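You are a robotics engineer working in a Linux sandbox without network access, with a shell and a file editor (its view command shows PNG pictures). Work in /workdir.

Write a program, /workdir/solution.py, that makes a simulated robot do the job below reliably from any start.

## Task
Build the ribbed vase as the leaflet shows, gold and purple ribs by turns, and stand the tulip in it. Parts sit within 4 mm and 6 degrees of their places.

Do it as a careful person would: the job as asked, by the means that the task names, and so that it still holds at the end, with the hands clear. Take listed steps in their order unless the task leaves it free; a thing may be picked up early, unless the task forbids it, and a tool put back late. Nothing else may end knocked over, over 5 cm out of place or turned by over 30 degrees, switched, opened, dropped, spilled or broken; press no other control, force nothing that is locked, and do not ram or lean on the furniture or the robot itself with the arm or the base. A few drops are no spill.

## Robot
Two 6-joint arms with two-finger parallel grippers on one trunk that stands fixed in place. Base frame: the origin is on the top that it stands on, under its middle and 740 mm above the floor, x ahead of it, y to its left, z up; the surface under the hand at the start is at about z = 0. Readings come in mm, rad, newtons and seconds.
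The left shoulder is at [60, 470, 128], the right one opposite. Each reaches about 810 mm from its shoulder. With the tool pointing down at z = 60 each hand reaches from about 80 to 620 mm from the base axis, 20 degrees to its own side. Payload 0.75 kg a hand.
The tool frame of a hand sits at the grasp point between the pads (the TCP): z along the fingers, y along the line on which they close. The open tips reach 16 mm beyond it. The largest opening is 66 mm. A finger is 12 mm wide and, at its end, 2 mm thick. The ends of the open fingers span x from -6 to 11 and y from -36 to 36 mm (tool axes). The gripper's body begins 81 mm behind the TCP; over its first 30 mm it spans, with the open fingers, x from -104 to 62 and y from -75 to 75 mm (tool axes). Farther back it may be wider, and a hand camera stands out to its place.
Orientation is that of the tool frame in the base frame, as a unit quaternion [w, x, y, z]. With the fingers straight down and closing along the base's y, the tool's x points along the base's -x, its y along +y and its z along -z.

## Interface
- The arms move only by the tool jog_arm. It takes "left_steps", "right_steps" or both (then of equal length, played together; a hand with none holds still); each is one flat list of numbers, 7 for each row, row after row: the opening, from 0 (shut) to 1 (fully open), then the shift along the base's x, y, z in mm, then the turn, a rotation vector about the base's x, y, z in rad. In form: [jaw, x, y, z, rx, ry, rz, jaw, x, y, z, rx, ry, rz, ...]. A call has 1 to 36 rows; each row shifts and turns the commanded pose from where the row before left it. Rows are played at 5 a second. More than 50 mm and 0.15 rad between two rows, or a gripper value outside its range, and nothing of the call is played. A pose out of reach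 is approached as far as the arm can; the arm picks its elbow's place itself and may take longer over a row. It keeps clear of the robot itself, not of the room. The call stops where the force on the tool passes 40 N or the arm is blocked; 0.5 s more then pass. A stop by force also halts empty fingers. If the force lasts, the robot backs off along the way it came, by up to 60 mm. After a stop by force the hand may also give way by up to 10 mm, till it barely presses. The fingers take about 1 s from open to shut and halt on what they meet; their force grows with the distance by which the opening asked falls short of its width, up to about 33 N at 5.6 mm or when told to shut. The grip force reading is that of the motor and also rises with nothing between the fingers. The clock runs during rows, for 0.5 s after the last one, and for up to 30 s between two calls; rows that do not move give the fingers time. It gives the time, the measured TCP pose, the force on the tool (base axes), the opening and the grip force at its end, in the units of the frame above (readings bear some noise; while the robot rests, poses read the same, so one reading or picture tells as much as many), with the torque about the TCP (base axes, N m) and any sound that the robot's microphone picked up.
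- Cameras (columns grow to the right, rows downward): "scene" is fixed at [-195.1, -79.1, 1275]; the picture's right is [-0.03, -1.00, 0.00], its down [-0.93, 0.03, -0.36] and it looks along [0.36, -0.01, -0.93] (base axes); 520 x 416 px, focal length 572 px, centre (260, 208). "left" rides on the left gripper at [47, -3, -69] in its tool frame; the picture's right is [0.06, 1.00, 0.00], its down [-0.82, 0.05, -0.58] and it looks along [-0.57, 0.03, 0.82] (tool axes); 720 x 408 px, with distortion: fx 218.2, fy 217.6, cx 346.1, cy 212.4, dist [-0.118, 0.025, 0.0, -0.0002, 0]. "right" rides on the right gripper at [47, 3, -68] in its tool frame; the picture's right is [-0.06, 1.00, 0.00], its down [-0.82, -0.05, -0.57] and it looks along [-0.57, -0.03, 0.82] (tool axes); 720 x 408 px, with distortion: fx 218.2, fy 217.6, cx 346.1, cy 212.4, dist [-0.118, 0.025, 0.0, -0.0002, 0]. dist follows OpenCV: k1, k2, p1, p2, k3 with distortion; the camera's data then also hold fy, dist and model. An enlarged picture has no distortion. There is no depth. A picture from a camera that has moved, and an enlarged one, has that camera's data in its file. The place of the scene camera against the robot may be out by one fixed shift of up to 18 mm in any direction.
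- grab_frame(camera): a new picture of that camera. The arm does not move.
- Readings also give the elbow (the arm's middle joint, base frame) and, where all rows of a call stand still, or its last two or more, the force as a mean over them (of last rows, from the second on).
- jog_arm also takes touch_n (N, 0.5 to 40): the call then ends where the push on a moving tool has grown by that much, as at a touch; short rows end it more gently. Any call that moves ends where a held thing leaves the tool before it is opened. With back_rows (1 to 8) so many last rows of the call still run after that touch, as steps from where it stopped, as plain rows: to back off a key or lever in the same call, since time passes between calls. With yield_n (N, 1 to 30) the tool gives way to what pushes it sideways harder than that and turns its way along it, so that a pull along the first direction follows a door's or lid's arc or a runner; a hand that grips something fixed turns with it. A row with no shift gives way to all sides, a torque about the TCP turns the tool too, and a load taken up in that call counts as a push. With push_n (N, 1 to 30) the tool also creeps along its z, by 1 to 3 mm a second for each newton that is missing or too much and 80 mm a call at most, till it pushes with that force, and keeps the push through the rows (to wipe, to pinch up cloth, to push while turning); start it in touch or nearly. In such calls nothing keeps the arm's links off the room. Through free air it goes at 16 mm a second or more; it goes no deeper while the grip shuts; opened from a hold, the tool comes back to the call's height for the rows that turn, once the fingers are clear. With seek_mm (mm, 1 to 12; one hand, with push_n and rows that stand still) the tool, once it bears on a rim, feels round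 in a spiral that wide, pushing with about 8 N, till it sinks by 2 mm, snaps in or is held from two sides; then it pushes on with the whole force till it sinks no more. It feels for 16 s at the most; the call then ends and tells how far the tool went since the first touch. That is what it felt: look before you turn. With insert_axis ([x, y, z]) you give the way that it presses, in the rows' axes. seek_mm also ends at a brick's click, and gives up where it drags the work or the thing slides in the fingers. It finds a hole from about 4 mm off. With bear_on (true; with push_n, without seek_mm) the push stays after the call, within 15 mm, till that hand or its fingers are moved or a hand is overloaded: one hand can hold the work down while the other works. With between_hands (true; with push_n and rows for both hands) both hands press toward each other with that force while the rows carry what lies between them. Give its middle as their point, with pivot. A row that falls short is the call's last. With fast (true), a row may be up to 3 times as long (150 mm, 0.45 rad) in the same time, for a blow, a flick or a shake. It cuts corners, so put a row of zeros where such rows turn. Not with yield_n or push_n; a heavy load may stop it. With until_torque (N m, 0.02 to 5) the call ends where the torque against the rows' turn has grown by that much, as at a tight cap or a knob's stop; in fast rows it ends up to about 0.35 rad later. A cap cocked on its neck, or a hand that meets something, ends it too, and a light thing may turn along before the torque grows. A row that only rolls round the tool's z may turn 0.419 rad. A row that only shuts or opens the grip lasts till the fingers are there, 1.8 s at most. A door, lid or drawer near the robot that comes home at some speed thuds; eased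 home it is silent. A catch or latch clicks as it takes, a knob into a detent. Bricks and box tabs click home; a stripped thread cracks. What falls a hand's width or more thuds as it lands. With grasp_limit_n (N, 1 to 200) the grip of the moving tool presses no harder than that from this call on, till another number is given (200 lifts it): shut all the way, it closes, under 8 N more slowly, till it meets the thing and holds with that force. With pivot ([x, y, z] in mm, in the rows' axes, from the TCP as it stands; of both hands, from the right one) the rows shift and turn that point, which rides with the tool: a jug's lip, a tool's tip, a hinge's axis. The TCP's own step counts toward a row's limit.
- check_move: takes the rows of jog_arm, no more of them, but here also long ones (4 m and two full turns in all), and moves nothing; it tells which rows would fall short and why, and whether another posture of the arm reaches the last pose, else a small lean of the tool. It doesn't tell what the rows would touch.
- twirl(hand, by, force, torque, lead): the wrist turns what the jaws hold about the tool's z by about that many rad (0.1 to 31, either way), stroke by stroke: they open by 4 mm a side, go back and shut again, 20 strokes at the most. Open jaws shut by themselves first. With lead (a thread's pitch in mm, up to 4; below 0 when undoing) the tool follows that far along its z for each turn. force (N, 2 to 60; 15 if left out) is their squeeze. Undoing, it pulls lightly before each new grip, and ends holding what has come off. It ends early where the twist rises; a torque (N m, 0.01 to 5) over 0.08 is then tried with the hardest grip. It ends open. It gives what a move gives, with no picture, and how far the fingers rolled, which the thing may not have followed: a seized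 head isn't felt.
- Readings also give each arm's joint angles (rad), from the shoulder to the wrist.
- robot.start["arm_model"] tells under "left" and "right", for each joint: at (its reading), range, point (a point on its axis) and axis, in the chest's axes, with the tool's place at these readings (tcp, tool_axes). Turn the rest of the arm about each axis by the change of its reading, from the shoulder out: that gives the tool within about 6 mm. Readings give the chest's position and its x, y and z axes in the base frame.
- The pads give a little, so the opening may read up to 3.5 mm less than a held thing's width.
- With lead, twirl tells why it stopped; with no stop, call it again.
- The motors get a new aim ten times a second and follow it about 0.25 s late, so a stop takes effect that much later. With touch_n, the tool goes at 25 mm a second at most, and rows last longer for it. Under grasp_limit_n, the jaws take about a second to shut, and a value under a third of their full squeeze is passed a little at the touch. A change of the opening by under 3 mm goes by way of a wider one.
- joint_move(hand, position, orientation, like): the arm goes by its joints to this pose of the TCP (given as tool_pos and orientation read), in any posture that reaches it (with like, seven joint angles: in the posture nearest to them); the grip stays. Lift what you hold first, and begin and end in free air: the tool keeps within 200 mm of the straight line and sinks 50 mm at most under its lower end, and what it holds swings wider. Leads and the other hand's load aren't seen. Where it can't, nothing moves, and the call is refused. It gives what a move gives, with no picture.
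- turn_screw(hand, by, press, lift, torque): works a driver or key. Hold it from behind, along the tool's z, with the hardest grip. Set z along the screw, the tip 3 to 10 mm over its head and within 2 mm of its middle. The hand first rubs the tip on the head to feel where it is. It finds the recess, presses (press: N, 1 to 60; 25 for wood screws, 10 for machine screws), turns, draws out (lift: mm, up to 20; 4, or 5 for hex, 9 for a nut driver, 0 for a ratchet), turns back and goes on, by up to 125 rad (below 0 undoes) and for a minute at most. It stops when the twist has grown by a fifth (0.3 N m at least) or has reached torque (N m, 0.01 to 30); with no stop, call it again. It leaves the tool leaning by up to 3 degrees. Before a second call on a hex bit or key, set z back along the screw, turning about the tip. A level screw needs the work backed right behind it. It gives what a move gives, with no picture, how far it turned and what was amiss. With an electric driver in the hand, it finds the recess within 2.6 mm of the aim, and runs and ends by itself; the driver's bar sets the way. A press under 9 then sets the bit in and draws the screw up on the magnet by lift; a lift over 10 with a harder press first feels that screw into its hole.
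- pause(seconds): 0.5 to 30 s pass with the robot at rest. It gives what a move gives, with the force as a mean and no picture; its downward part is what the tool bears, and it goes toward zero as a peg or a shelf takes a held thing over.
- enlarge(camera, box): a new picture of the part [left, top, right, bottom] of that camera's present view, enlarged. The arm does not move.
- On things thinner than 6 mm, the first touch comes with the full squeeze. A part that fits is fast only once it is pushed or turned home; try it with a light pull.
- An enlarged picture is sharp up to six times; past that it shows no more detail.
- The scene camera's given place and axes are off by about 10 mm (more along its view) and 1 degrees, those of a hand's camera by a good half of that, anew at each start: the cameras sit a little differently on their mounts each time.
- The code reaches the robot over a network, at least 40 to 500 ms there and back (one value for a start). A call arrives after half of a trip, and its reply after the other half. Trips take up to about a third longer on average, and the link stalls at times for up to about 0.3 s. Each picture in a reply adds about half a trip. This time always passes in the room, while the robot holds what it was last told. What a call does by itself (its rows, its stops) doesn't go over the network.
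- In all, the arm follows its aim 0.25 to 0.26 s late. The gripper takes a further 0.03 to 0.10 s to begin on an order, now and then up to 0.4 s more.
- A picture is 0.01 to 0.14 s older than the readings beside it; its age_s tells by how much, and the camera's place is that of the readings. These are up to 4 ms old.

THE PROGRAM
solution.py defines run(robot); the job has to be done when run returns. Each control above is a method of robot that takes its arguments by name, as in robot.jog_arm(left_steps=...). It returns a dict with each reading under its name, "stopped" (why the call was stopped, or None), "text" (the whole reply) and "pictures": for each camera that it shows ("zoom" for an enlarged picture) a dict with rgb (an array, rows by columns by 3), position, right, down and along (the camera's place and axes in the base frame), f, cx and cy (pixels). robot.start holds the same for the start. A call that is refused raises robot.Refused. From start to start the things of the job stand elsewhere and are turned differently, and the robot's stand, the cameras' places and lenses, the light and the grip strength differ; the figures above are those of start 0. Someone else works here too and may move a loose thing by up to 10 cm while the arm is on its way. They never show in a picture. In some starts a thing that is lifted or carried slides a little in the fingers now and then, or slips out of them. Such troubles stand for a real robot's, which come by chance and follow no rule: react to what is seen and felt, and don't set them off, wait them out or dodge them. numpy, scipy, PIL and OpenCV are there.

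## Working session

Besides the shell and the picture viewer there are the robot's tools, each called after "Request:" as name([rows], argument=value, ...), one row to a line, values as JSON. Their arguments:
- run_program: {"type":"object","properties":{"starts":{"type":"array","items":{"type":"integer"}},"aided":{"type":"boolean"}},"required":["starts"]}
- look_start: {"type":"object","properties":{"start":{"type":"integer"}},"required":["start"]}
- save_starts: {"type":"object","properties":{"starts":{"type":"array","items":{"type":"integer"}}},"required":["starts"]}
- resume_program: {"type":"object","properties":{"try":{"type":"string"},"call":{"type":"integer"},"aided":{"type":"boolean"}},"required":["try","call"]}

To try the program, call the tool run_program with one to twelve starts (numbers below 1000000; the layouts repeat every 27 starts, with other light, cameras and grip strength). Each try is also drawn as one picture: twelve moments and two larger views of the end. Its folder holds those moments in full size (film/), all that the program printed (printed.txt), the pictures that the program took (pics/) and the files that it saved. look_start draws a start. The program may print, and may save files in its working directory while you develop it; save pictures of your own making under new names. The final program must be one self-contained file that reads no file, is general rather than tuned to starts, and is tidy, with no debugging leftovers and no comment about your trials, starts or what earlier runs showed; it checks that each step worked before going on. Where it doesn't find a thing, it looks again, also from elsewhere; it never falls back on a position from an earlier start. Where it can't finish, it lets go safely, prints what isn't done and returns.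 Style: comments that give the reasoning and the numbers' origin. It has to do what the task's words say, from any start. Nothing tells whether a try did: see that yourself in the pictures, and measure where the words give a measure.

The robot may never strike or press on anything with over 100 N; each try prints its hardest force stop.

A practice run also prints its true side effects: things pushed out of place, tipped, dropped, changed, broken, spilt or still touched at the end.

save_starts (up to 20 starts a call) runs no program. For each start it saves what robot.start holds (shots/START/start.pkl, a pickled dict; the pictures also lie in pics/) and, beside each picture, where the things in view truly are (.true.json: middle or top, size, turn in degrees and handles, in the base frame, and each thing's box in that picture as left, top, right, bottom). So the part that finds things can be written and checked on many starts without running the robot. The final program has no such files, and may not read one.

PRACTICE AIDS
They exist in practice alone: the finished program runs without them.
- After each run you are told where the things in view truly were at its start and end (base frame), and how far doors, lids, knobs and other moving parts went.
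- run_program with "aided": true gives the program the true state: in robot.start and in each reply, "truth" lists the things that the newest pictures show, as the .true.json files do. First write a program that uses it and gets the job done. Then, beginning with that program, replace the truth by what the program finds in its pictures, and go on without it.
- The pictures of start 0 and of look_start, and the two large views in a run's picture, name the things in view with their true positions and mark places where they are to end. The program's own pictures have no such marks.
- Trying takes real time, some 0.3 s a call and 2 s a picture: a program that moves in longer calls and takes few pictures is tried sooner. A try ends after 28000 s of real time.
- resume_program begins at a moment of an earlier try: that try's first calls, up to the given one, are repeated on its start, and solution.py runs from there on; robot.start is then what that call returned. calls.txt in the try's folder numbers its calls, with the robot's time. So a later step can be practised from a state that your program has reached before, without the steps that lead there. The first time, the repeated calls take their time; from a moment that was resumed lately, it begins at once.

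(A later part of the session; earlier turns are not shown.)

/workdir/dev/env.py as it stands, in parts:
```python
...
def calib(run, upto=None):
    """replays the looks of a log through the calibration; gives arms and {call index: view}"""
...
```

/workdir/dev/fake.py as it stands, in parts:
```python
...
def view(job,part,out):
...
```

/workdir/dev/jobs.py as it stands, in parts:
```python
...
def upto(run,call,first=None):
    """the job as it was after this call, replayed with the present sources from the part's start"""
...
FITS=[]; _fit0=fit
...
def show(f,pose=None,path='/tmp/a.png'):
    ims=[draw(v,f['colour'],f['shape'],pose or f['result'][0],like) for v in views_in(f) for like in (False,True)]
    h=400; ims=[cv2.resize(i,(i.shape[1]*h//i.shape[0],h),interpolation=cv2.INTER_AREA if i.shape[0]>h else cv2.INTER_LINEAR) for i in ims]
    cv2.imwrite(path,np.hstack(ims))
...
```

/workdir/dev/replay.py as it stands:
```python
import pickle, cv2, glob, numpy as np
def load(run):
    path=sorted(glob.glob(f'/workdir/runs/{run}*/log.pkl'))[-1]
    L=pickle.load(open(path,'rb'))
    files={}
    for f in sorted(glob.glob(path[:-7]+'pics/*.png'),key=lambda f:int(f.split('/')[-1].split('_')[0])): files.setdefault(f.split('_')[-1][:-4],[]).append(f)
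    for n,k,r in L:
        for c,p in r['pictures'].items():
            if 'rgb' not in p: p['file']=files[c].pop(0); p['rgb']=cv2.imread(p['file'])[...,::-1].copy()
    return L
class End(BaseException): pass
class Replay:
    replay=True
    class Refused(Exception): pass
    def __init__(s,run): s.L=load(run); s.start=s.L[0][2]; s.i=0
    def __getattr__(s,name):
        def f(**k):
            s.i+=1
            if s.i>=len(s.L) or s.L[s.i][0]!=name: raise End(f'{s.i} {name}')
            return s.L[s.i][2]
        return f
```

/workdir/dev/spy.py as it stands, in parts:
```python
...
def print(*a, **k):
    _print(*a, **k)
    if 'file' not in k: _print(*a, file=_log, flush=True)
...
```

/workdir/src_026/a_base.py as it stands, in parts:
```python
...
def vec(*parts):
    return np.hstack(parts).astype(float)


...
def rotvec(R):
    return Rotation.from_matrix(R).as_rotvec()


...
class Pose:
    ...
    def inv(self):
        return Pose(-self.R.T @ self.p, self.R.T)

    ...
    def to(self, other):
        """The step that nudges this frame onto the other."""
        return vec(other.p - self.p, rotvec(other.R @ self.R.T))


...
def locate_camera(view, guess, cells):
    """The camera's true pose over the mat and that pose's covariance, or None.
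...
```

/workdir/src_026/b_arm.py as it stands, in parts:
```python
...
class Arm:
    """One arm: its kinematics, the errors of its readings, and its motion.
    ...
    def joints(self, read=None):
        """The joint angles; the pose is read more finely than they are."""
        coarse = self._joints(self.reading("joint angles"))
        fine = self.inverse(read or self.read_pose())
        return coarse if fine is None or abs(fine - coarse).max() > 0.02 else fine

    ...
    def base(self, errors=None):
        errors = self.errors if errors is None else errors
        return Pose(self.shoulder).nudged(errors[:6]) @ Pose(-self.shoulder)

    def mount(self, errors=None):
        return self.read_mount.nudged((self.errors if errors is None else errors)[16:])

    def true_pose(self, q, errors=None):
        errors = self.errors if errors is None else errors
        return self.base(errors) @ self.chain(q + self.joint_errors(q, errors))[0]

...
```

```bash
cd /workdir; cut -c1-260 runs/027_start114/spy.txt | sed -n 1,200p | uniq | tail -75; ls runs/027_start114 runs/027_start114/film
```

```text
[528 #218] lower False est [-51.5  32.  113.1] err [  1.5 -10.    1.1] tilt 1/6 yaw 150/151 calls 46
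[545 #226] measure_grip est [-53.2  33.5 156.9] err [ 0.8 -8.5  0.9] tilt 6/6 yaw 150/151 tip moved [ 7.4  0.3 -2.8] turned [ 0.5  5.  -0.1] [0.97]
[560 #229] take_stock base [array([-276.4,  107.9,    1.1]), array([-261.7,  106.9,    1.7])]
[584 #241] measure_foot [-0.3 -1.5] 2.1 [0.93, 0.94] true [([266.0, -110.0], -88.0), ([291.0, -109.0], -90.0)]
[584 #241] measure_grip est [-52.3  29.3 120.4] err [-0.3  0.3  0.4] tilt 1/1 yaw 151/151 tip moved [ 0.  -0.6 -0.7] turned [ 0.3 -0.  -0.9] [0.98]
[619 #256] lower True est [-37.2  17.5  88.4] err [-1.2  0.5  0.4] tilt 0/0 yaw 152/152 calls 14
[639 #266] measure gold rib 3 True est [-36.   20.   90.3] err [0.  2.  2.3] tilt 0/0 yaw 159/152 [0.78] off [0.5 2.1 0.3]
== purple rib 1 from call 266
[639 #266] choose purple rib 1 right>air score -11 at [-14.   0. 102.] z [ 0.8  0.  -0.6] drop 0
[669 #275] take gap 5.8 [1.0] slip [ 0.1  0.  -0.6  0.  -0.1  0. ]
[702 #286] measure_grip est [-57.6 104.7 262.2] err [-0.6 -0.3  1.2] tilt 5/5 yaw 88/89 tip moved [0.3 0.4 0.5] turned [ 0.2  0.4 -0.1] [1.0]
[730 #298] take gap 5.9 [0.81] slip [ 0.5 -0.   1.2  0.  -0.1 -0. ]
[730 #298] choose purple rib 1 left>90 score -7 at [ 6.  0. 60.] z [-0.7  0.  -0.7] drop 0
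[760 #312] measure_foot [-0.4 -1.3] 2.3 [0.9, 0.64] true [([266.0, -110.0], -88.0), ([291.0, -109.0], -90.0)]
[760 #312] measure_grip est [ -1.2  56.5 124.1] err [-0.2  0.5  0.1] tilt 0/0 yaw 92/92 tip moved [ 0.8 -0.  -0.9] turned [0.1 0.6 0.2] [1.0]
[794 #325] lower True est [-1.1 39.3 88.8] err [-0.1  0.3  0.8] tilt 0/1 yaw 93/93 calls 12
[821 #336] measure purple rib 1 True est [-1.9 39.5 89.1] err [ 0.1 -0.5  1.1] tilt 0/0 yaw 93/93 [0.96] off [0.2 0.9 0.4]
== purple rib 2 from call 336
[821 #336] choose purple rib 2 right>330 score -1 at [ 0.  0. 60.] z [-0.5  0.  -0.9] drop 0
[852 #347] take gap 5.7 [0.98] slip [-0.4 -0.   0.2 -0.   0.   0. ]
[878 #361] measure_foot [-0.6 -1.5] 2.3 [0.75, 0.25] true [([266.0, -110.0], -88.0), ([291.0, -109.0], -90.0)]
[878 #361] measure_grip est [ 52.2 -28.9 122.8] err [0.2 0.1 0.8] tilt 0/0 yaw -27/-27 tip moved [-1.1 -1.1 -0.4] turned [ 0.2 -0.3 -0.3] [0.94]
[914 #376] lower True est [ 36.9 -19.5  88.8] err [-0.1 -0.5  0.8] tilt 0/0 yaw -28/-27 calls 14
[934 #386] measure purple rib 2 True est [ 36.7 -20.   88.8] err [-0.3  0.   0.8] tilt 1/0 yaw -27/-28 [0.9] off [0.3 0.6 0.8]
== purple rib 3 from call 386
[934 #386] choose purple rib 3 right>210 score -3 at [ 0.  0. 60.] z [-0.5  0.  -0.9] drop 0
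[956 #395] take gap 5.6 [0.99] slip [-0.1 -0.   0.1  0.  -0.1 -0. ]
[982 #409] measure_foot [-0.3 -1.4] 2.3 [0.87, 0.12] true [([266.0, -110.0], -88.0), ([291.0, -109.0], -90.0)]
[982 #409] measure_grip est [-51.1 -31.7 119. ] err [-1.1 -0.7  0. ] tilt 1/1 yaw -148/-147 tip moved [1.7 0.8 4.4] turned [-0.1 -1.1  0.3] [0.97]
[1020 #424] lower True est [-33.8 -20.5  88.5] err [-0.8  0.5  0.5] tilt 1/1 yaw -148/-147 calls 14
[1045 #434] measure purple rib 3 True est [-34.4 -21.8  89.2] err [-1.4  0.2  1.2] tilt 1/0 yaw -147/-147 [0.97] off [0.6 1.  0.6]
== tube from call 434
[1045 #434] choose tube right>tube score -4 at [  6.1   0.  155.5] z [-0.9  0.  -0.5] drop 8
[1079 #442] take gap 22.5 [0.93] slip [-0.1  0.2  0.8  0.   0.  -0. ]
[1103 #456] measure_foot [-0.3 -1.4] 2.3 [0.5, 0.0] true [([267.0, -108.0], -88.0), ([291.0, -108.0], -90.0)]
[1103 #456] measure_grip est [ -0.8   2.7 264. ] err [-52.8  11.7   1. ] tilt 4/1 yaw 35/-58 tip moved [  9.1 -10.3  16.2] turned [ 3.2 -1.8  0.8] [0.69, 0.7]
[1148 #473] lower True est [  0.    0.1 101. ] err [-53.   13.1   0. ] tilt 0/4 yaw 32/-60 calls 16
[1174 #484] measure tube True est [12.   2.  93.4] err [-41.   10.    0.4] tilt 7/0 yaw 3/-62 [0.56] off [3.2 0.1 7.3]
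[1174 #484] choose tube right>tube score -5 at [  6.1   0.  155.5] z [-0.9  0.  -0.5] drop 8
[1206 #492] take gap 22.5 [0.5] slip [ 0.  -0.   0.7  0.   0.  -0. ]
[1248 #507] measure_foot [-0.3 -1.4] 2.3 [0.47, 0.07] true [([267.0, -108.0], -88.0), ([291.0, -108.0], -90.0)]
[1263 #519] measure_foot [ 1.  -0.7] 2.3 [0.47, 0.0, 0.5, 0.05] true [([267.0, -108.0], -88.0), ([291.0, -108.0], -90.0)]
[1275 #530] measure_foot [ 1.  -0.7] 2.3 [0.49, 0.03, 0.3, 0.07] true [([267.0, -108.0], -88.0), ([291.0, -108.0], -90.0)]
[1275 #530] measure_grip est [-23.1   6.3 313.3] err [-46.1  15.3   2.3] tilt 10/8 yaw 155/86 tip moved [ 30.7 -15.8  48.3] turned [3.8 9.1 4.1] [0.51, 0.0, 0.46, 0.0]
[1337 #556] lower True est [ 2.4  1.9 91.1] err [-45.6  17.9  -4.9] tilt 0/7 yaw 152/84 calls 25
[1361 #567] measure tube False est [ 0.9 -0.6 93.2] err [-51.1   7.4   0.2] tilt 0/0 yaw 2/77 [0.01] off [ 0. -0.  0.]
[1444 #599] measure tube True est [124.2 -98.5  24. ] err [ 72.2 -90.5 -69. ] tilt 81/0 yaw 121/77 [0.24, 0.24, 0.24, 0.57]
no grasp brings the tube to its place
[1463 #606] measure tube True est [115.3 -84.3  16. ] err [ 63.3 -76.3 -77. ] tilt 88/0 yaw 122/77 [0.81, 0.81, 0.83, 0.8]
no grasp brings the tube to its place
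[1481 #612] measure tube True est [123.7 -98.   16. ] err [ 71.7 -90.  -77. ] tilt 88/0 yaw 123/77 [0.46, 0.46, 0.46, 0.5]
no grasp brings the tube to its place
[1498 #618] measure tube True est [115.4 -84.3  16. ] err [ 63.4 -76.3 -77. ] tilt 88/0 yaw 122/77 [0.81, 0.81, 0.78, 0.8]
no grasp brings the tube to its place
[1517 #624] measure tube True est [123.8 -98.   16.1] err [ 71.8 -90.  -76.9] tilt 88/0 yaw 123/77 [0.45, 0.45, 0.45, 0.5]
no grasp brings the tube to its place
[1534 #630] measure tube True est [115.4 -84.3  16. ] err [ 63.4 -76.3 -77. ] tilt 88/0 yaw 122/77 [0.75, 0.75, 0.77, 0.8]
no grasp brings the tube to its place
[1554 #636] measure tube True est [123.8 -98.   16.2] err [ 71.8 -90.  -76.8] tilt 88/0 yaw 123/77 [0.46, 0.46, 0.47, 0.47]
no grasp brings the tube to its place
[1571 #642] measure tube True est [115.4 -84.3  16. ] err [ 63.4 -76.3 -77. ] tilt 88/0 yaw 122/77 [0.82, 0.82, 0.77, 0.8]
no grasp brings the tube to its place
[1590 #648] measure tube True est [123.7 -98.1  16.1] err [ 71.7 -90.1 -76.9] tilt 88/0 yaw 123/77 [0.47, 0.47, 0.47, 0.49]
no grasp brings the tube to its place
[1607 #654] measure tube True est [115.5 -84.3  16. ] err [ 63.5 -76.3 -77. ] tilt 88/0 yaw 122/77 [0.8, 0.8, 0.81, 0.8]
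no grasp brings the tube to its place
[1626 #660] measure tube True est [123.7 -98.   16.1] err [ 71.7 -90.  -76.9] tilt 88/0 yaw 123/77 [0.47, 0.47, 0.47, 0.48]
no grasp brings the tube to its place
[1643 #666] measure tube True est [115.3 -84.4  16. ] err [ 63.3 -76.4 -77. ] tilt 88/0 yaw 122/77 [0.8, 0.8, 0.75, 0.8]
no grasp brings the tube to its place
[1662 #672] measure tube True est [115.9 -84.3  18.4] err [ 63.9 -76.3 -74.6] tilt 79/0 yaw 123/77 [0.24, 0.43, 0.43, 0.21]
no grasp brings the tube to its place
[1678 #678] measure tube True est [123.3 -98.2  16.8] err [ 71.3 -90.2 -76.2] tilt 89/0 yaw 123/77 [0.47, 0.47, 0.5, 0.5]
no grasp brings the tube to its place
not done: the tube is not in its place
runs/027_start114:
calls.txt
film
film.png
job141.pkl
job18.pkl
job266.pkl
job336.pkl
job386.pkl
job434.pkl
job67.pkl
log.pkl
pics
printed.txt
solution.py
spy.txt

runs/027_start114/film:
00_0s.png
01_53s.png
02_107s.png
03_160s.png
04_260s.png
05_374s.png
06_577s.png
07_813s.png
08_1005s.png
09_1196s.png
10_1491s.png
11_1687s.png
```

```bash
cd /workdir; rm -f /tmp/a.png /tmp/b.png; cat > /tmp/t1.py <<'E'
exec(open('/workdir/dev/jobs.py').read())
j=upto('027_start114',484)
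for i,f in enumerate(FITS): print(i,f['by'],f['colour'],f['result'][0].p,round(f['result'][1],2),len(f['views']))
tf=[f for f in FITS if f['colour']=='teal']
show(tf[-1],path='/tmp/a.png'); show(tf[1],path='/tmp/b.png')
print([a.teal for a in j.arms])
E
python3 /tmp/t1.py
```

```text
replay ended: 484 wants jog_arm
0 take teal [100.3 150.1   8.1] 0.93 1
1 measure_foot marble [ 1.2 -0.5 30.3] 0.5 2
2 measure_foot holes [-0.3 -1.4 30.2] 0.0 2
3 fit_grip teal [ -0.2  -2.6 185.2] 0.69 2
4 fit_grip teal [ -0.2  -2.6 185.2] 0.7 2
5 measure teal [ 2.   2.9 15. ] 0.56 2
[array([4.4, 4.8, 4.7], dtype=float32), array([4.2, 4.5, 4.4], dtype=float32)]
```

View /tmp/a.png

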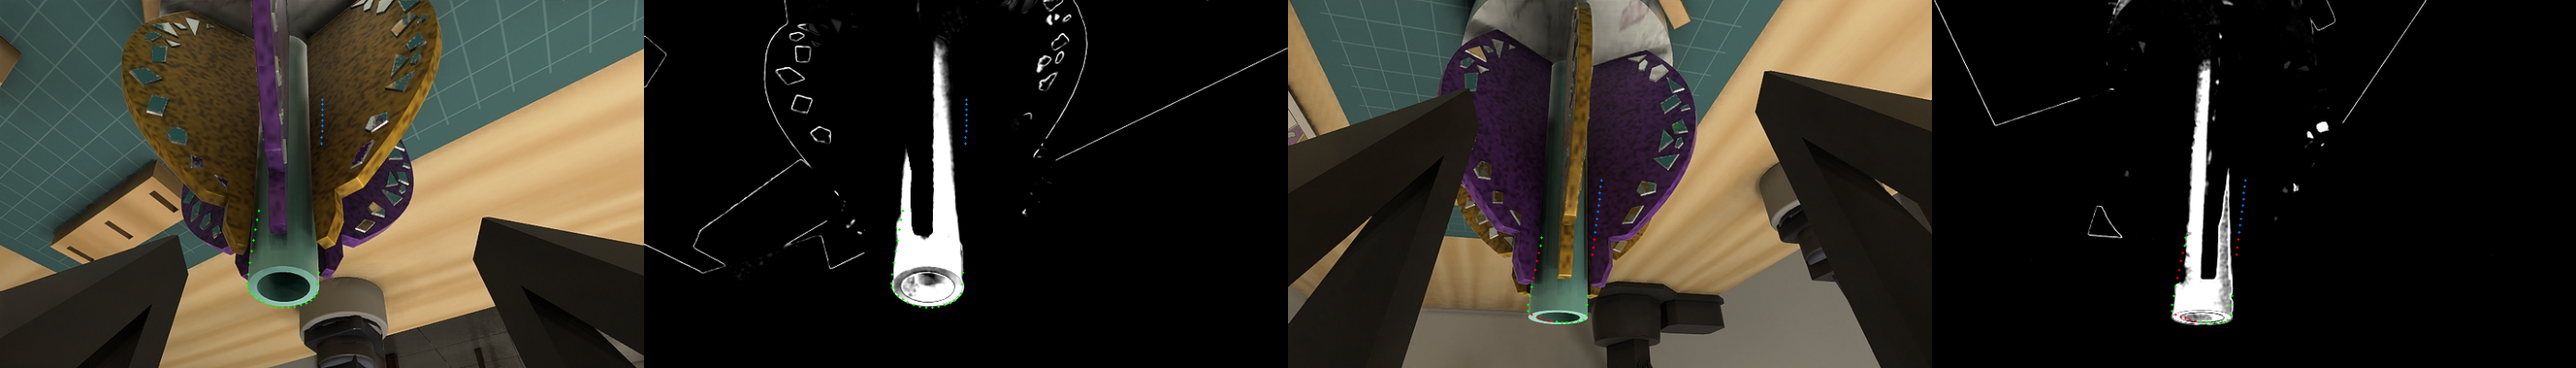

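```bash
cd /workdir; cat > /tmp/t1.py <<'E'
exec(open('/workdir/dev/jobs.py').read())
j=upto('027_start114',484)
show(FITS[3],path='/tmp/b.png')
E
python3 /tmp/t1.py
```

```text
replay ended: 484 wants jog_arm
```

View /tmp/b.png

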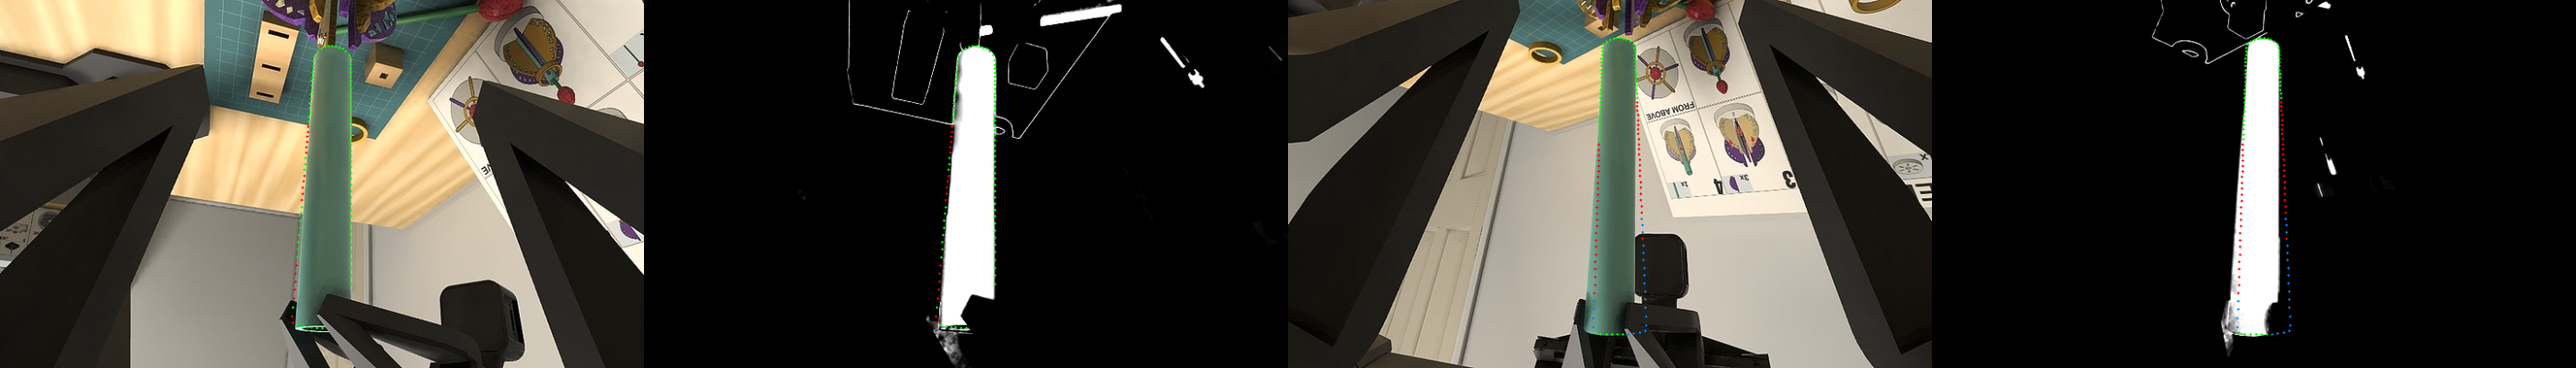

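```bash
cd /workdir; cat > /tmp/t1.py <<'E'
exec(open('/workdir/dev/jobs.py').read())
_pv=Arm.place_view
def pv(arm,view,cells=0):
    q=arm.joints(view.read@arm.read_mount.inv()); guess=arm.true_pose(q)@arm.mount(); b0=arm.base()
    fix=locate_camera(view,guess,cells)
    v=_pv(arm,view,cells)
    d=guess.to(fix[0]) if fix else None
    print(arm.link.robot.i,arm.side,'fixed',v.fixed,'cam',guess.p,'d',None if d is None else d*vec(1,1,1,57,57,57),'sd',None if d is None else np.sqrt(np.diag(fix[1]))*vec(1,1,1,57,57,57),'base',arm.base().p,np.degrees(rotvec(arm.base().R)))
    return v
Arm.place_view=pv
j=upto('027_start114',434,400)
j=upto('027_start114',530)
E
python3 /tmp/t1.py
```

```text
389 right fixed True cam [-135.  -247.9  176.6] d [-0.1 -0.5 -1.4  0.2 -0.1  0. ] sd [0.1 0.1 0.1 0.  0.  0. ] base [-261.5  107.5    2. ] [ 0.2 -0.2 -0.7]
390 right fixed True cam [-135.  -247.9  176.5] d [-0.1 -0.2 -1.2  0.1 -0.1 -0.1] sd [0.1 0.1 0.1 0.  0.  0. ] base [-261.4  107.6    1.8] [ 0.2 -0.2 -0.7]
399 right fixed True cam [-103.4  -68.1  159.7] d [-0.2  0.2 -0.5  0.1 -0.1  0. ] sd [0.1 0.1 0.1 0.  0.  0. ] base [-261.4  107.6    1.8] [ 0.2 -0.2 -0.7]
401 left fixed True cam [-108.1  178.8  251.7] d [-0.4  0.5  0.4  0.   0.1 -0. ] sd [0.2 0.3 0.2 0.1 0.1 0. ] base [-276.5  108.6    1.2] [ 0.2  0.  -1.8]
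402 left fixed True cam [-108.2  178.8  251.7] d [-0.7  1.   0.4  0.   0.  -0. ] sd [0.2 0.1 0.1 0.  0.  0. ] base [-276.4  108.6    1.2] [ 0.2  0.  -1.8]
404 left fixed True cam [ 58.3 157.5 247.1] d [ 0.1  0.3  0.2 -0.1  0.1  0. ] sd [0.3 0.3 0.2 0.1 0.1 0. ] base [-276.4  108.7    1.2] [ 0.2  0.  -1.8]
405 left fixed True cam [ 58.3 157.5 247. ] d [ 0.3  0.4  0.9  0.1  0.1 -0.1] sd [0.3 0.2 0.3 0.  0.  0. ] base [-276.4  108.7    1.1] [ 0.2  0.  -1.8]
406 left fixed True cam [ 58.3 157.5 247.1] d [ 0.2  0.4  0.2 -0.1  0.1  0. ] sd [0.3 0.3 0.2 0.1 0.1 0. ] base [-276.4  108.7    1.1] [ 0.2  0.  -1.8]
407 left fixed True cam [ 58.3 157.5 247.1] d [-0.1  0.2  0.4  0.   0.1  0. ] sd [0.1 0.1 0.  0.  0.  0. ] base [-276.4  108.7    1.1] [ 0.2  0.  -1.8]
408 right fixed True cam [-103.5  -68.4  159.8] d [-0.1  0.3 -0.4  0.1 -0.1  0. ] sd [0.1 0.1 0.1 0.  0.  0. ] base [-261.4  107.6    1.8] [ 0.2 -0.2 -0.7]
409 right fixed True cam [-103.5  -68.4  159.8] d [-0.2  0.4 -0.3  0.1 -0.1  0. ] sd [0. 0. 0. 0. 0. 0.] base [-261.5  107.6    1.8] [ 0.2 -0.2 -0.7]
430 right fixed True cam [   8.8 -180.5  203.2] d [-0.7  0.3  0.3 -0.1 -0.   0. ] sd [0.2 0.2 0.1 0.1 0.  0. ] base [-261.5  107.6    1.8] [ 0.2 -0.2 -0.7]
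431 right fixed True cam [   8.8 -180.5  203.2] d [-0.6  0.   0.5 -0.1 -0.   0. ] sd [0.2 0.1 0.1 0.  0.  0. ] base [-261.5  107.6    1.8] [ 0.2 -0.2 -0.7]
433 right fixed True cam [-177.    56.8  202.4] d [-0.4  0.1 -0.2  0.  -0.1 -0. ] sd [0.1 0.2 0.2 0.  0.  0. ] base [-261.5  107.6    1.8] [ 0.2 -0.2 -0.7]
434 right fixed True cam [-177.1   56.8  202.5] d [-0.3 -0.5 -0.2  0.1 -0.   0. ] sd [0.1 0.1 0.1 0.  0.  0. ] base [-261.5  107.6    1.9] [ 0.2 -0.2 -0.7]
436 right fixed True cam [135.4  79.1 255.7] d [ 1.8  1.4 -1.1 -0.2  0.2  0. ] sd [0.2 0.3 0.1 0.1 0.1 0. ] base [-261.5  107.6    1.9] [ 0.2 -0.2 -0.7]
437 right fixed True cam [135.5  79.1 255.3] d [ 1.1  1.2 -0.2 -0.2  0.1  0.1] sd [0.1 0.1 0.1 0.  0.  0. ] base [-261.5  107.7    2.2] [ 0.3 -0.2 -0.7]
446 right fixed False cam [ 35.4 -20.3 408.8] d [-7.7 -3.4 -0.8  0.5 -1.1  0.1] sd [2.8 2.4 0.7 0.3 0.4 0.1] base [-261.5  107.7    2.2] [ 0.3 -0.2 -0.7]
448 left fixed True cam [-44.  167.4 361.7] d [-1.1  0.2  0.9  0.  -0.1  0. ] sd [0.8 0.5 0.4 0.1 0.1 0. ] base [-276.4  108.7    1.1] [ 0.2  0.  -1.8]
449 left fixed True cam [-44.  167.4 361.8] d [ 0.4  0.5  1.9  0.1  0.1 -0. ] sd [0.5 0.3 0.4 0.1 0.1 0. ] base [-276.4  108.7    1. ] [ 0.2  0.  -1.8]
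451 left fixed True cam [-134.9  133.2  309.4] d [-1.   1.2 -0.6 -0.1 -0.2 -0. ] sd [0.3 0.3 0.3 0.  0.1 0. ] base [-276.4  108.7    1. ] [ 0.2 -0.  -1.8]
452 left fixed False cam [-134.9  133.3  309.5] d None sd None base [-276.4  108.7    1. ] [ 0.2 -0.  -1.8]
453 left fixed True cam [-134.9  133.3  309.5] d [-0.9  1.1 -0.6 -0.1 -0.1 -0. ] sd [0.3 0.3 0.3 0.  0.1 0. ] base [-276.4  108.7    1. ] [ 0.2 -0.  -1.8]
454 left fixed True cam [-135.   133.3  309.6] d [-0.4  0.4  0.2  0.   0.  -0. ] sd [0.1 0.1 0.1 0.  0.  0. ] base [-276.4  108.7    1.1] [ 0.2 -0.  -1.8]
455 right fixed True cam [ 34.5 -20.9 409.7] d [-1.  -3.5 -5.4  0.6 -3.1  0.1] sd [1.9 2.8 0.6 0.4 0.3 0.1] base [-240.5  110.     2.2] [ 0.3 -0.2 -0.9]
456 right fixed True cam [ 55.  -19.7 409.6] d [-0.8  1.4  1.6 -0.3 -0.1  0.2] sd [0.4 0.5 0.1 0.1 0.1 0. ] base [-240.5  110.     2.2] [ 0.3 -0.2 -0.9]
480 right fixed True cam [110.  -62.8 245.8] d [-0.5 -0.7  0.2  0.   0.   0.2] sd [0.3 0.1 0.1 0.  0.1 0. ] base [-240.5  110.     2.2] [ 0.3 -0.2 -0.9]
481 right fixed True cam [110.  -62.8 245.8] d [ 0.2 -0.2 -0.3 -0.   0.1  0.2] sd [0.2 0.1 0.1 0.  0.  0. ] base [-240.5  109.9    2.1] [ 0.2 -0.2 -0.9]
483 right fixed True cam [  41.9 -159.1  208.4] d [-0.1 -1.   0.5 -0.  -0.   0.2] sd [0.2 0.2 0.1 0.1 0.  0. ] base [-240.5  110.     2.1] [ 0.2 -0.2 -0.9]
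484 right fixed True cam [  41.9 -159.1  208.5] d [-0.3 -1.1  0.6 -0.1 -0.1  0.2] sd [0.3 0.2 0.1 0.  0.  0. ] base [-240.5  110.     2.1] [ 0.2 -0.2 -0.9]
486 right fixed True cam [-47.1  -0.2 266.7] d [-1.8 -1.5 -1.2 -0.  -0.1  0.2] sd [0.3 0.2 0.2 0.  0.1 0. ] base [-240.5  109.9    2.1] [ 0.3 -0.2 -0.9]
487 right fixed True cam [-47.2  -0.2 266.6] d [-1.5 -1.1 -1.2 -0.  -0.2  0.2] sd [0.1 0.1 0.1 0.  0.  0. ] base [-240.5  109.9    2. ] [ 0.3 -0.2 -0.9]
497 right fixed False cam [ 35.7 -24.3 410.6] d [-9.3 -7.1 -1.7  0.9 -1.3  0.4] sd [2.7 2.7 0.9 0.4 0.4 0.1] base [-240.5  109.9    2. ] [ 0.3 -0.2 -0.9]
499 left fixed True cam [-49.6 184.8 318.5] d [-0.9  1.   0.4 -0.1 -0.2 -0. ] sd [0.9 0.6 0.6 0.1 0.1 0.1] base [-276.4  108.7    1. ] [ 0.2 -0.  -1.8]
500 left fixed True cam [-49.6 184.9 318.5] d [-0.4  0.8  1.8  0.1  0.   0. ] sd [1.  0.6 0.7 0.1 0.1 0.1] base [-276.3  108.7    1. ] [ 0.2 -0.  -1.8]
502 left fixed True cam [123.6 207.4 328.2] d [ 0.9 -0.5  0.8  0.   0.   0.1] sd [0.9 0.6 0.7 0.1 0.1 0. ] base [-276.3  108.7    1.2] [ 0.2 -0.  -1.8]
503 left fixed True cam [123.6 207.4 327.9] d [ 0.8  0.2  1.5  0.1 -0.   0. ] sd [1.3 0.8 1.  0.1 0.1 0.1] base [-276.3  108.6    1.4] [ 0.2 -0.  -1.8]
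504 left fixed True cam [123.6 207.5 327.8] d [ 0.3 -0.9  1.2  0.1 -0.1  0.1] sd [0.9 0.6 0.7 0.1 0.1 0. ] base [-276.3  108.6    1.6] [ 0.2 -0.  -1.8]
505 left fixed True cam [123.7 207.4 327.8] d [ 0.5 -0.5  0.6  0.   0.   0. ] sd [0.1 0.1 0.1 0.  0.  0. ] base [-276.3  108.6    1.8] [ 0.1 -0.  -1.8]
506 right fixed True cam [ 35.  -24.5 412.4] d [-1.5 -2.7 -7.7  0.3 -3.1  0.3] sd [1.7 2.1 0.7 0.3 0.2 0.1] base [-220.6  109.8    2. ] [ 0.3 -0.2 -0.9]
507 right fixed True cam [ 54.9 -24.7 412.4] d [-0.2 -0.1  1.5 -0.1  0.   0.2] sd [0.5 0.5 0.1 0.1 0.1 0. ] base [-220.6  109.8    2. ] [ 0.3 -0.2 -0.9]
509 right fixed False cam [ 52.7 -28.2 455.1] d None sd None base [-220.6  109.8    2. ] [ 0.3 -0.2 -0.9]
511 left fixed True cam [ 19.  185.9 353.9] d [-0.2 -0.3  1.1  0.1 -0.1  0. ] sd [0.8 0.5 0.3 0.1 0.1 0. ] base [-276.3  108.6    1.8] [ 0.1 -0.  -1.8]
512 left fixed True cam [ 18.9 186.  354. ] d [ 0.4 -0.3  2.7  0.3  0.2  0. ] sd [2.4 1.2 1.7 0.2 0.2 0.2] base [-276.3  108.6    1.8] [ 0.1 -0.  -1.8]
514 left fixed True cam [-118.7  133.6  363.3] d [-1.   1.5 -0.  -0.1 -0.1 -0. ] sd [0.6 0.5 0.4 0.1 0.1 0. ] base [-276.3  108.6    1.8] [ 0.1 -0.  -1.8]
515 left fixed False cam [-118.7  133.6  363.3] d None sd None base [-276.3  108.6    1.8] [ 0.1 -0.  -1.8]
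516 left fixed True cam [-118.7  133.6  363.3] d [-1.1  1.5 -0.1 -0.2 -0.2 -0. ] sd [0.6 0.5 0.4 0.1 0.1 0. ] base [-276.3  108.6    1.8] [ 0.1 -0.  -1.8]
517 left fixed True cam [-118.7  133.6  363.3] d [-0.6  0.4  0.7  0.  -0.  -0. ] sd [0.1 0.1 0.1 0.  0.  0. ] base [-276.3  108.6    1.9] [ 0.1 -0.  -1.8]
518 right fixed True cam [ 52.9 -28.8 456.2] d [-5.6 -3.7  0.2  0.4 -0.7  0.2] sd [2.2 1.9 0.5 0.2 0.3 0.1] base [-220.6  109.8    1.9] [ 0.3 -0.2 -0.9]
519 right fixed True cam [ 52.8 -28.8 456.2] d [-0.3  0.8  2.1 -0.2 -0.   0.2] sd [0.4 0.5 0.1 0.1 0.1 0. ] base [-220.6  109.7    2. ] [ 0.3 -0.2 -0.9]
520 right fixed False cam [ 52.7 -28.7 456.4] d [ 4.8  9.2 -3.1  1.3 -2.   0.4] sd [3.1 3.4 1.  0.4 0.4 0.1] base [-220.6  109.7    2. ] [ 0.3 -0.2 -0.9]
522 left fixed True cam [-77.1 159.1 360.4] d [-0.9  0.9  0.2 -0.1 -0.1  0. ] sd [0.6 0.5 0.4 0.1 0.1 0. ] base [-276.3  108.6    1.8] [ 0.1 -0.  -1.8]
523 left fixed False cam [-77.1 159.1 360.5] d None sd None base [-276.3  108.6    1.8] [ 0.1 -0.  -1.8]
525 left fixed True cam [ 68.5 183.5 365.5] d [ 1.  -2.1  2.2  0.2  0.1 -0. ] sd [1.8 0.9 0.8 0.1 0.2 0.1] base [-276.3  108.6    1.9] [ 0.1 -0.  -1.8]
526 left fixed True cam [ 68.5 183.5 365.5] d [ 0.4 -0.2  1.9  0.1  0.   0. ] sd [1.6 0.9 1.1 0.1 0.1 0.1] base [-276.3  108.6    2. ] [ 0.1 -0.1 -1.8]
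527 left fixed True cam [ 68.5 183.5 365.6] d [ 2.1 -1.8  1.9  0.2  0.2 -0. ] sd [1.5 0.9 0.8 0.1 0.2 0.1] base [-276.3  108.6    2. ] [ 0.1 -0.1 -1.8]
528 left fixed True cam [ 68.6 183.5 365.7] d [ 0.6  0.4  0.8 -0.1  0.   0. ] sd [0.4 0.3 0.2 0.  0.  0. ] base [-276.3  108.6    2.2] [ 0.1 -0.1 -1.8]
529 right fixed True cam [ 52.8 -28.9 456.5] d [-4.7 -3.4  0.   0.4 -0.6  0.2] sd [2.1 2.1 0.5 0.3 0.3 0.1] base [-220.6  109.7    1.9] [ 0.3 -0.2 -0.9]
530 right fixed True cam [ 52.8 -28.9 456.5] d [ 0.6  0.   2.1 -0.1  0.1  0.2] sd [0.4 0.5 0.1 0.1 0.1 0. ] base [-220.6  109.7    2. ] [ 0.3 -0.2 -0.9]
replay ended: 530 wants jog_arm
```

```bash
cd /workdir; cat > /tmp/t2.py <<'E'
exec(open('/workdir/dev/env.py').read())
runs=sys.argv[2:]
OUT=[]
_pv=Arm.place_view
def pv(arm,view,cells=0):
    q=arm.joints(view.read@arm.read_mount.inv()); guess=arm.true_pose(q)@arm.mount()
    fix=locate_camera(view,guess,cells)
    if fix and len(arm.fixes)>=3:
        d=guess.to(fix[0]); root=np.linalg.cholesky(np.linalg.inv(fix[1]+np.diag([0.2**2]*3+[0.0005**2]*3))).T
        s=np.linalg.lstsq(root[:,[0,1,5]],root@d,rcond=None)[0]
        OUT.append(dict(run=run,side=arm.side,n=len(arm.fixes),cam=guess.p,d=d,cov=fix[1],s=s,t=arm.link.state['time_s']))
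    global locate_camera_
    lc=globals()['locate_camera']; globals()['locate_camera']=lambda *a: fix
    v=_pv(arm,view,cells); globals()['locate_camera']=lc
    return v
Arm.place_view=pv
for run in runs:
    try: calib(run)
    except Exception as e: print(run,'ERR',e)
pickle.dump(OUT,open(sys.argv[1],'wb'))
E
ls -d runs/02[0-7]*/log.pkl | wc -l; R=$(ls -d runs/02[1-7]*/log.pkl | cut -d/ -f2); echo $R; A=$(echo "$R" | sed -n '1~2p'); B=$(echo "$R" | sed -n '2~2p'); export OMP_NUM_THREADS=1 OPENBLAS_NUM_THREADS=1; (timeout 560 python3 /tmp/t2.py /tmp/fa.pkl $A &  timeout 560 python3 /tmp/t2.py /tmp/fb.pkl $B; wait); ls -la /tmp/f[ab].pkl
```

```text
30
021_start41 021_start43 021_start52 021_start56 021_start59 021_start62 023_start100 023_start101 023_start102 023_start103 023_start104 023_start105 024_start100 024_start102 024_start105 024_start106 024_start107 026_start106 026_start108 026_start109 026_start110 026_start111 027_start111 027_start112 027_start114 027_start115 027_start117 027_start118
-rw-r--r-- 1 agent agent 1241731 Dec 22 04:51 /tmp/fa.pkl
```

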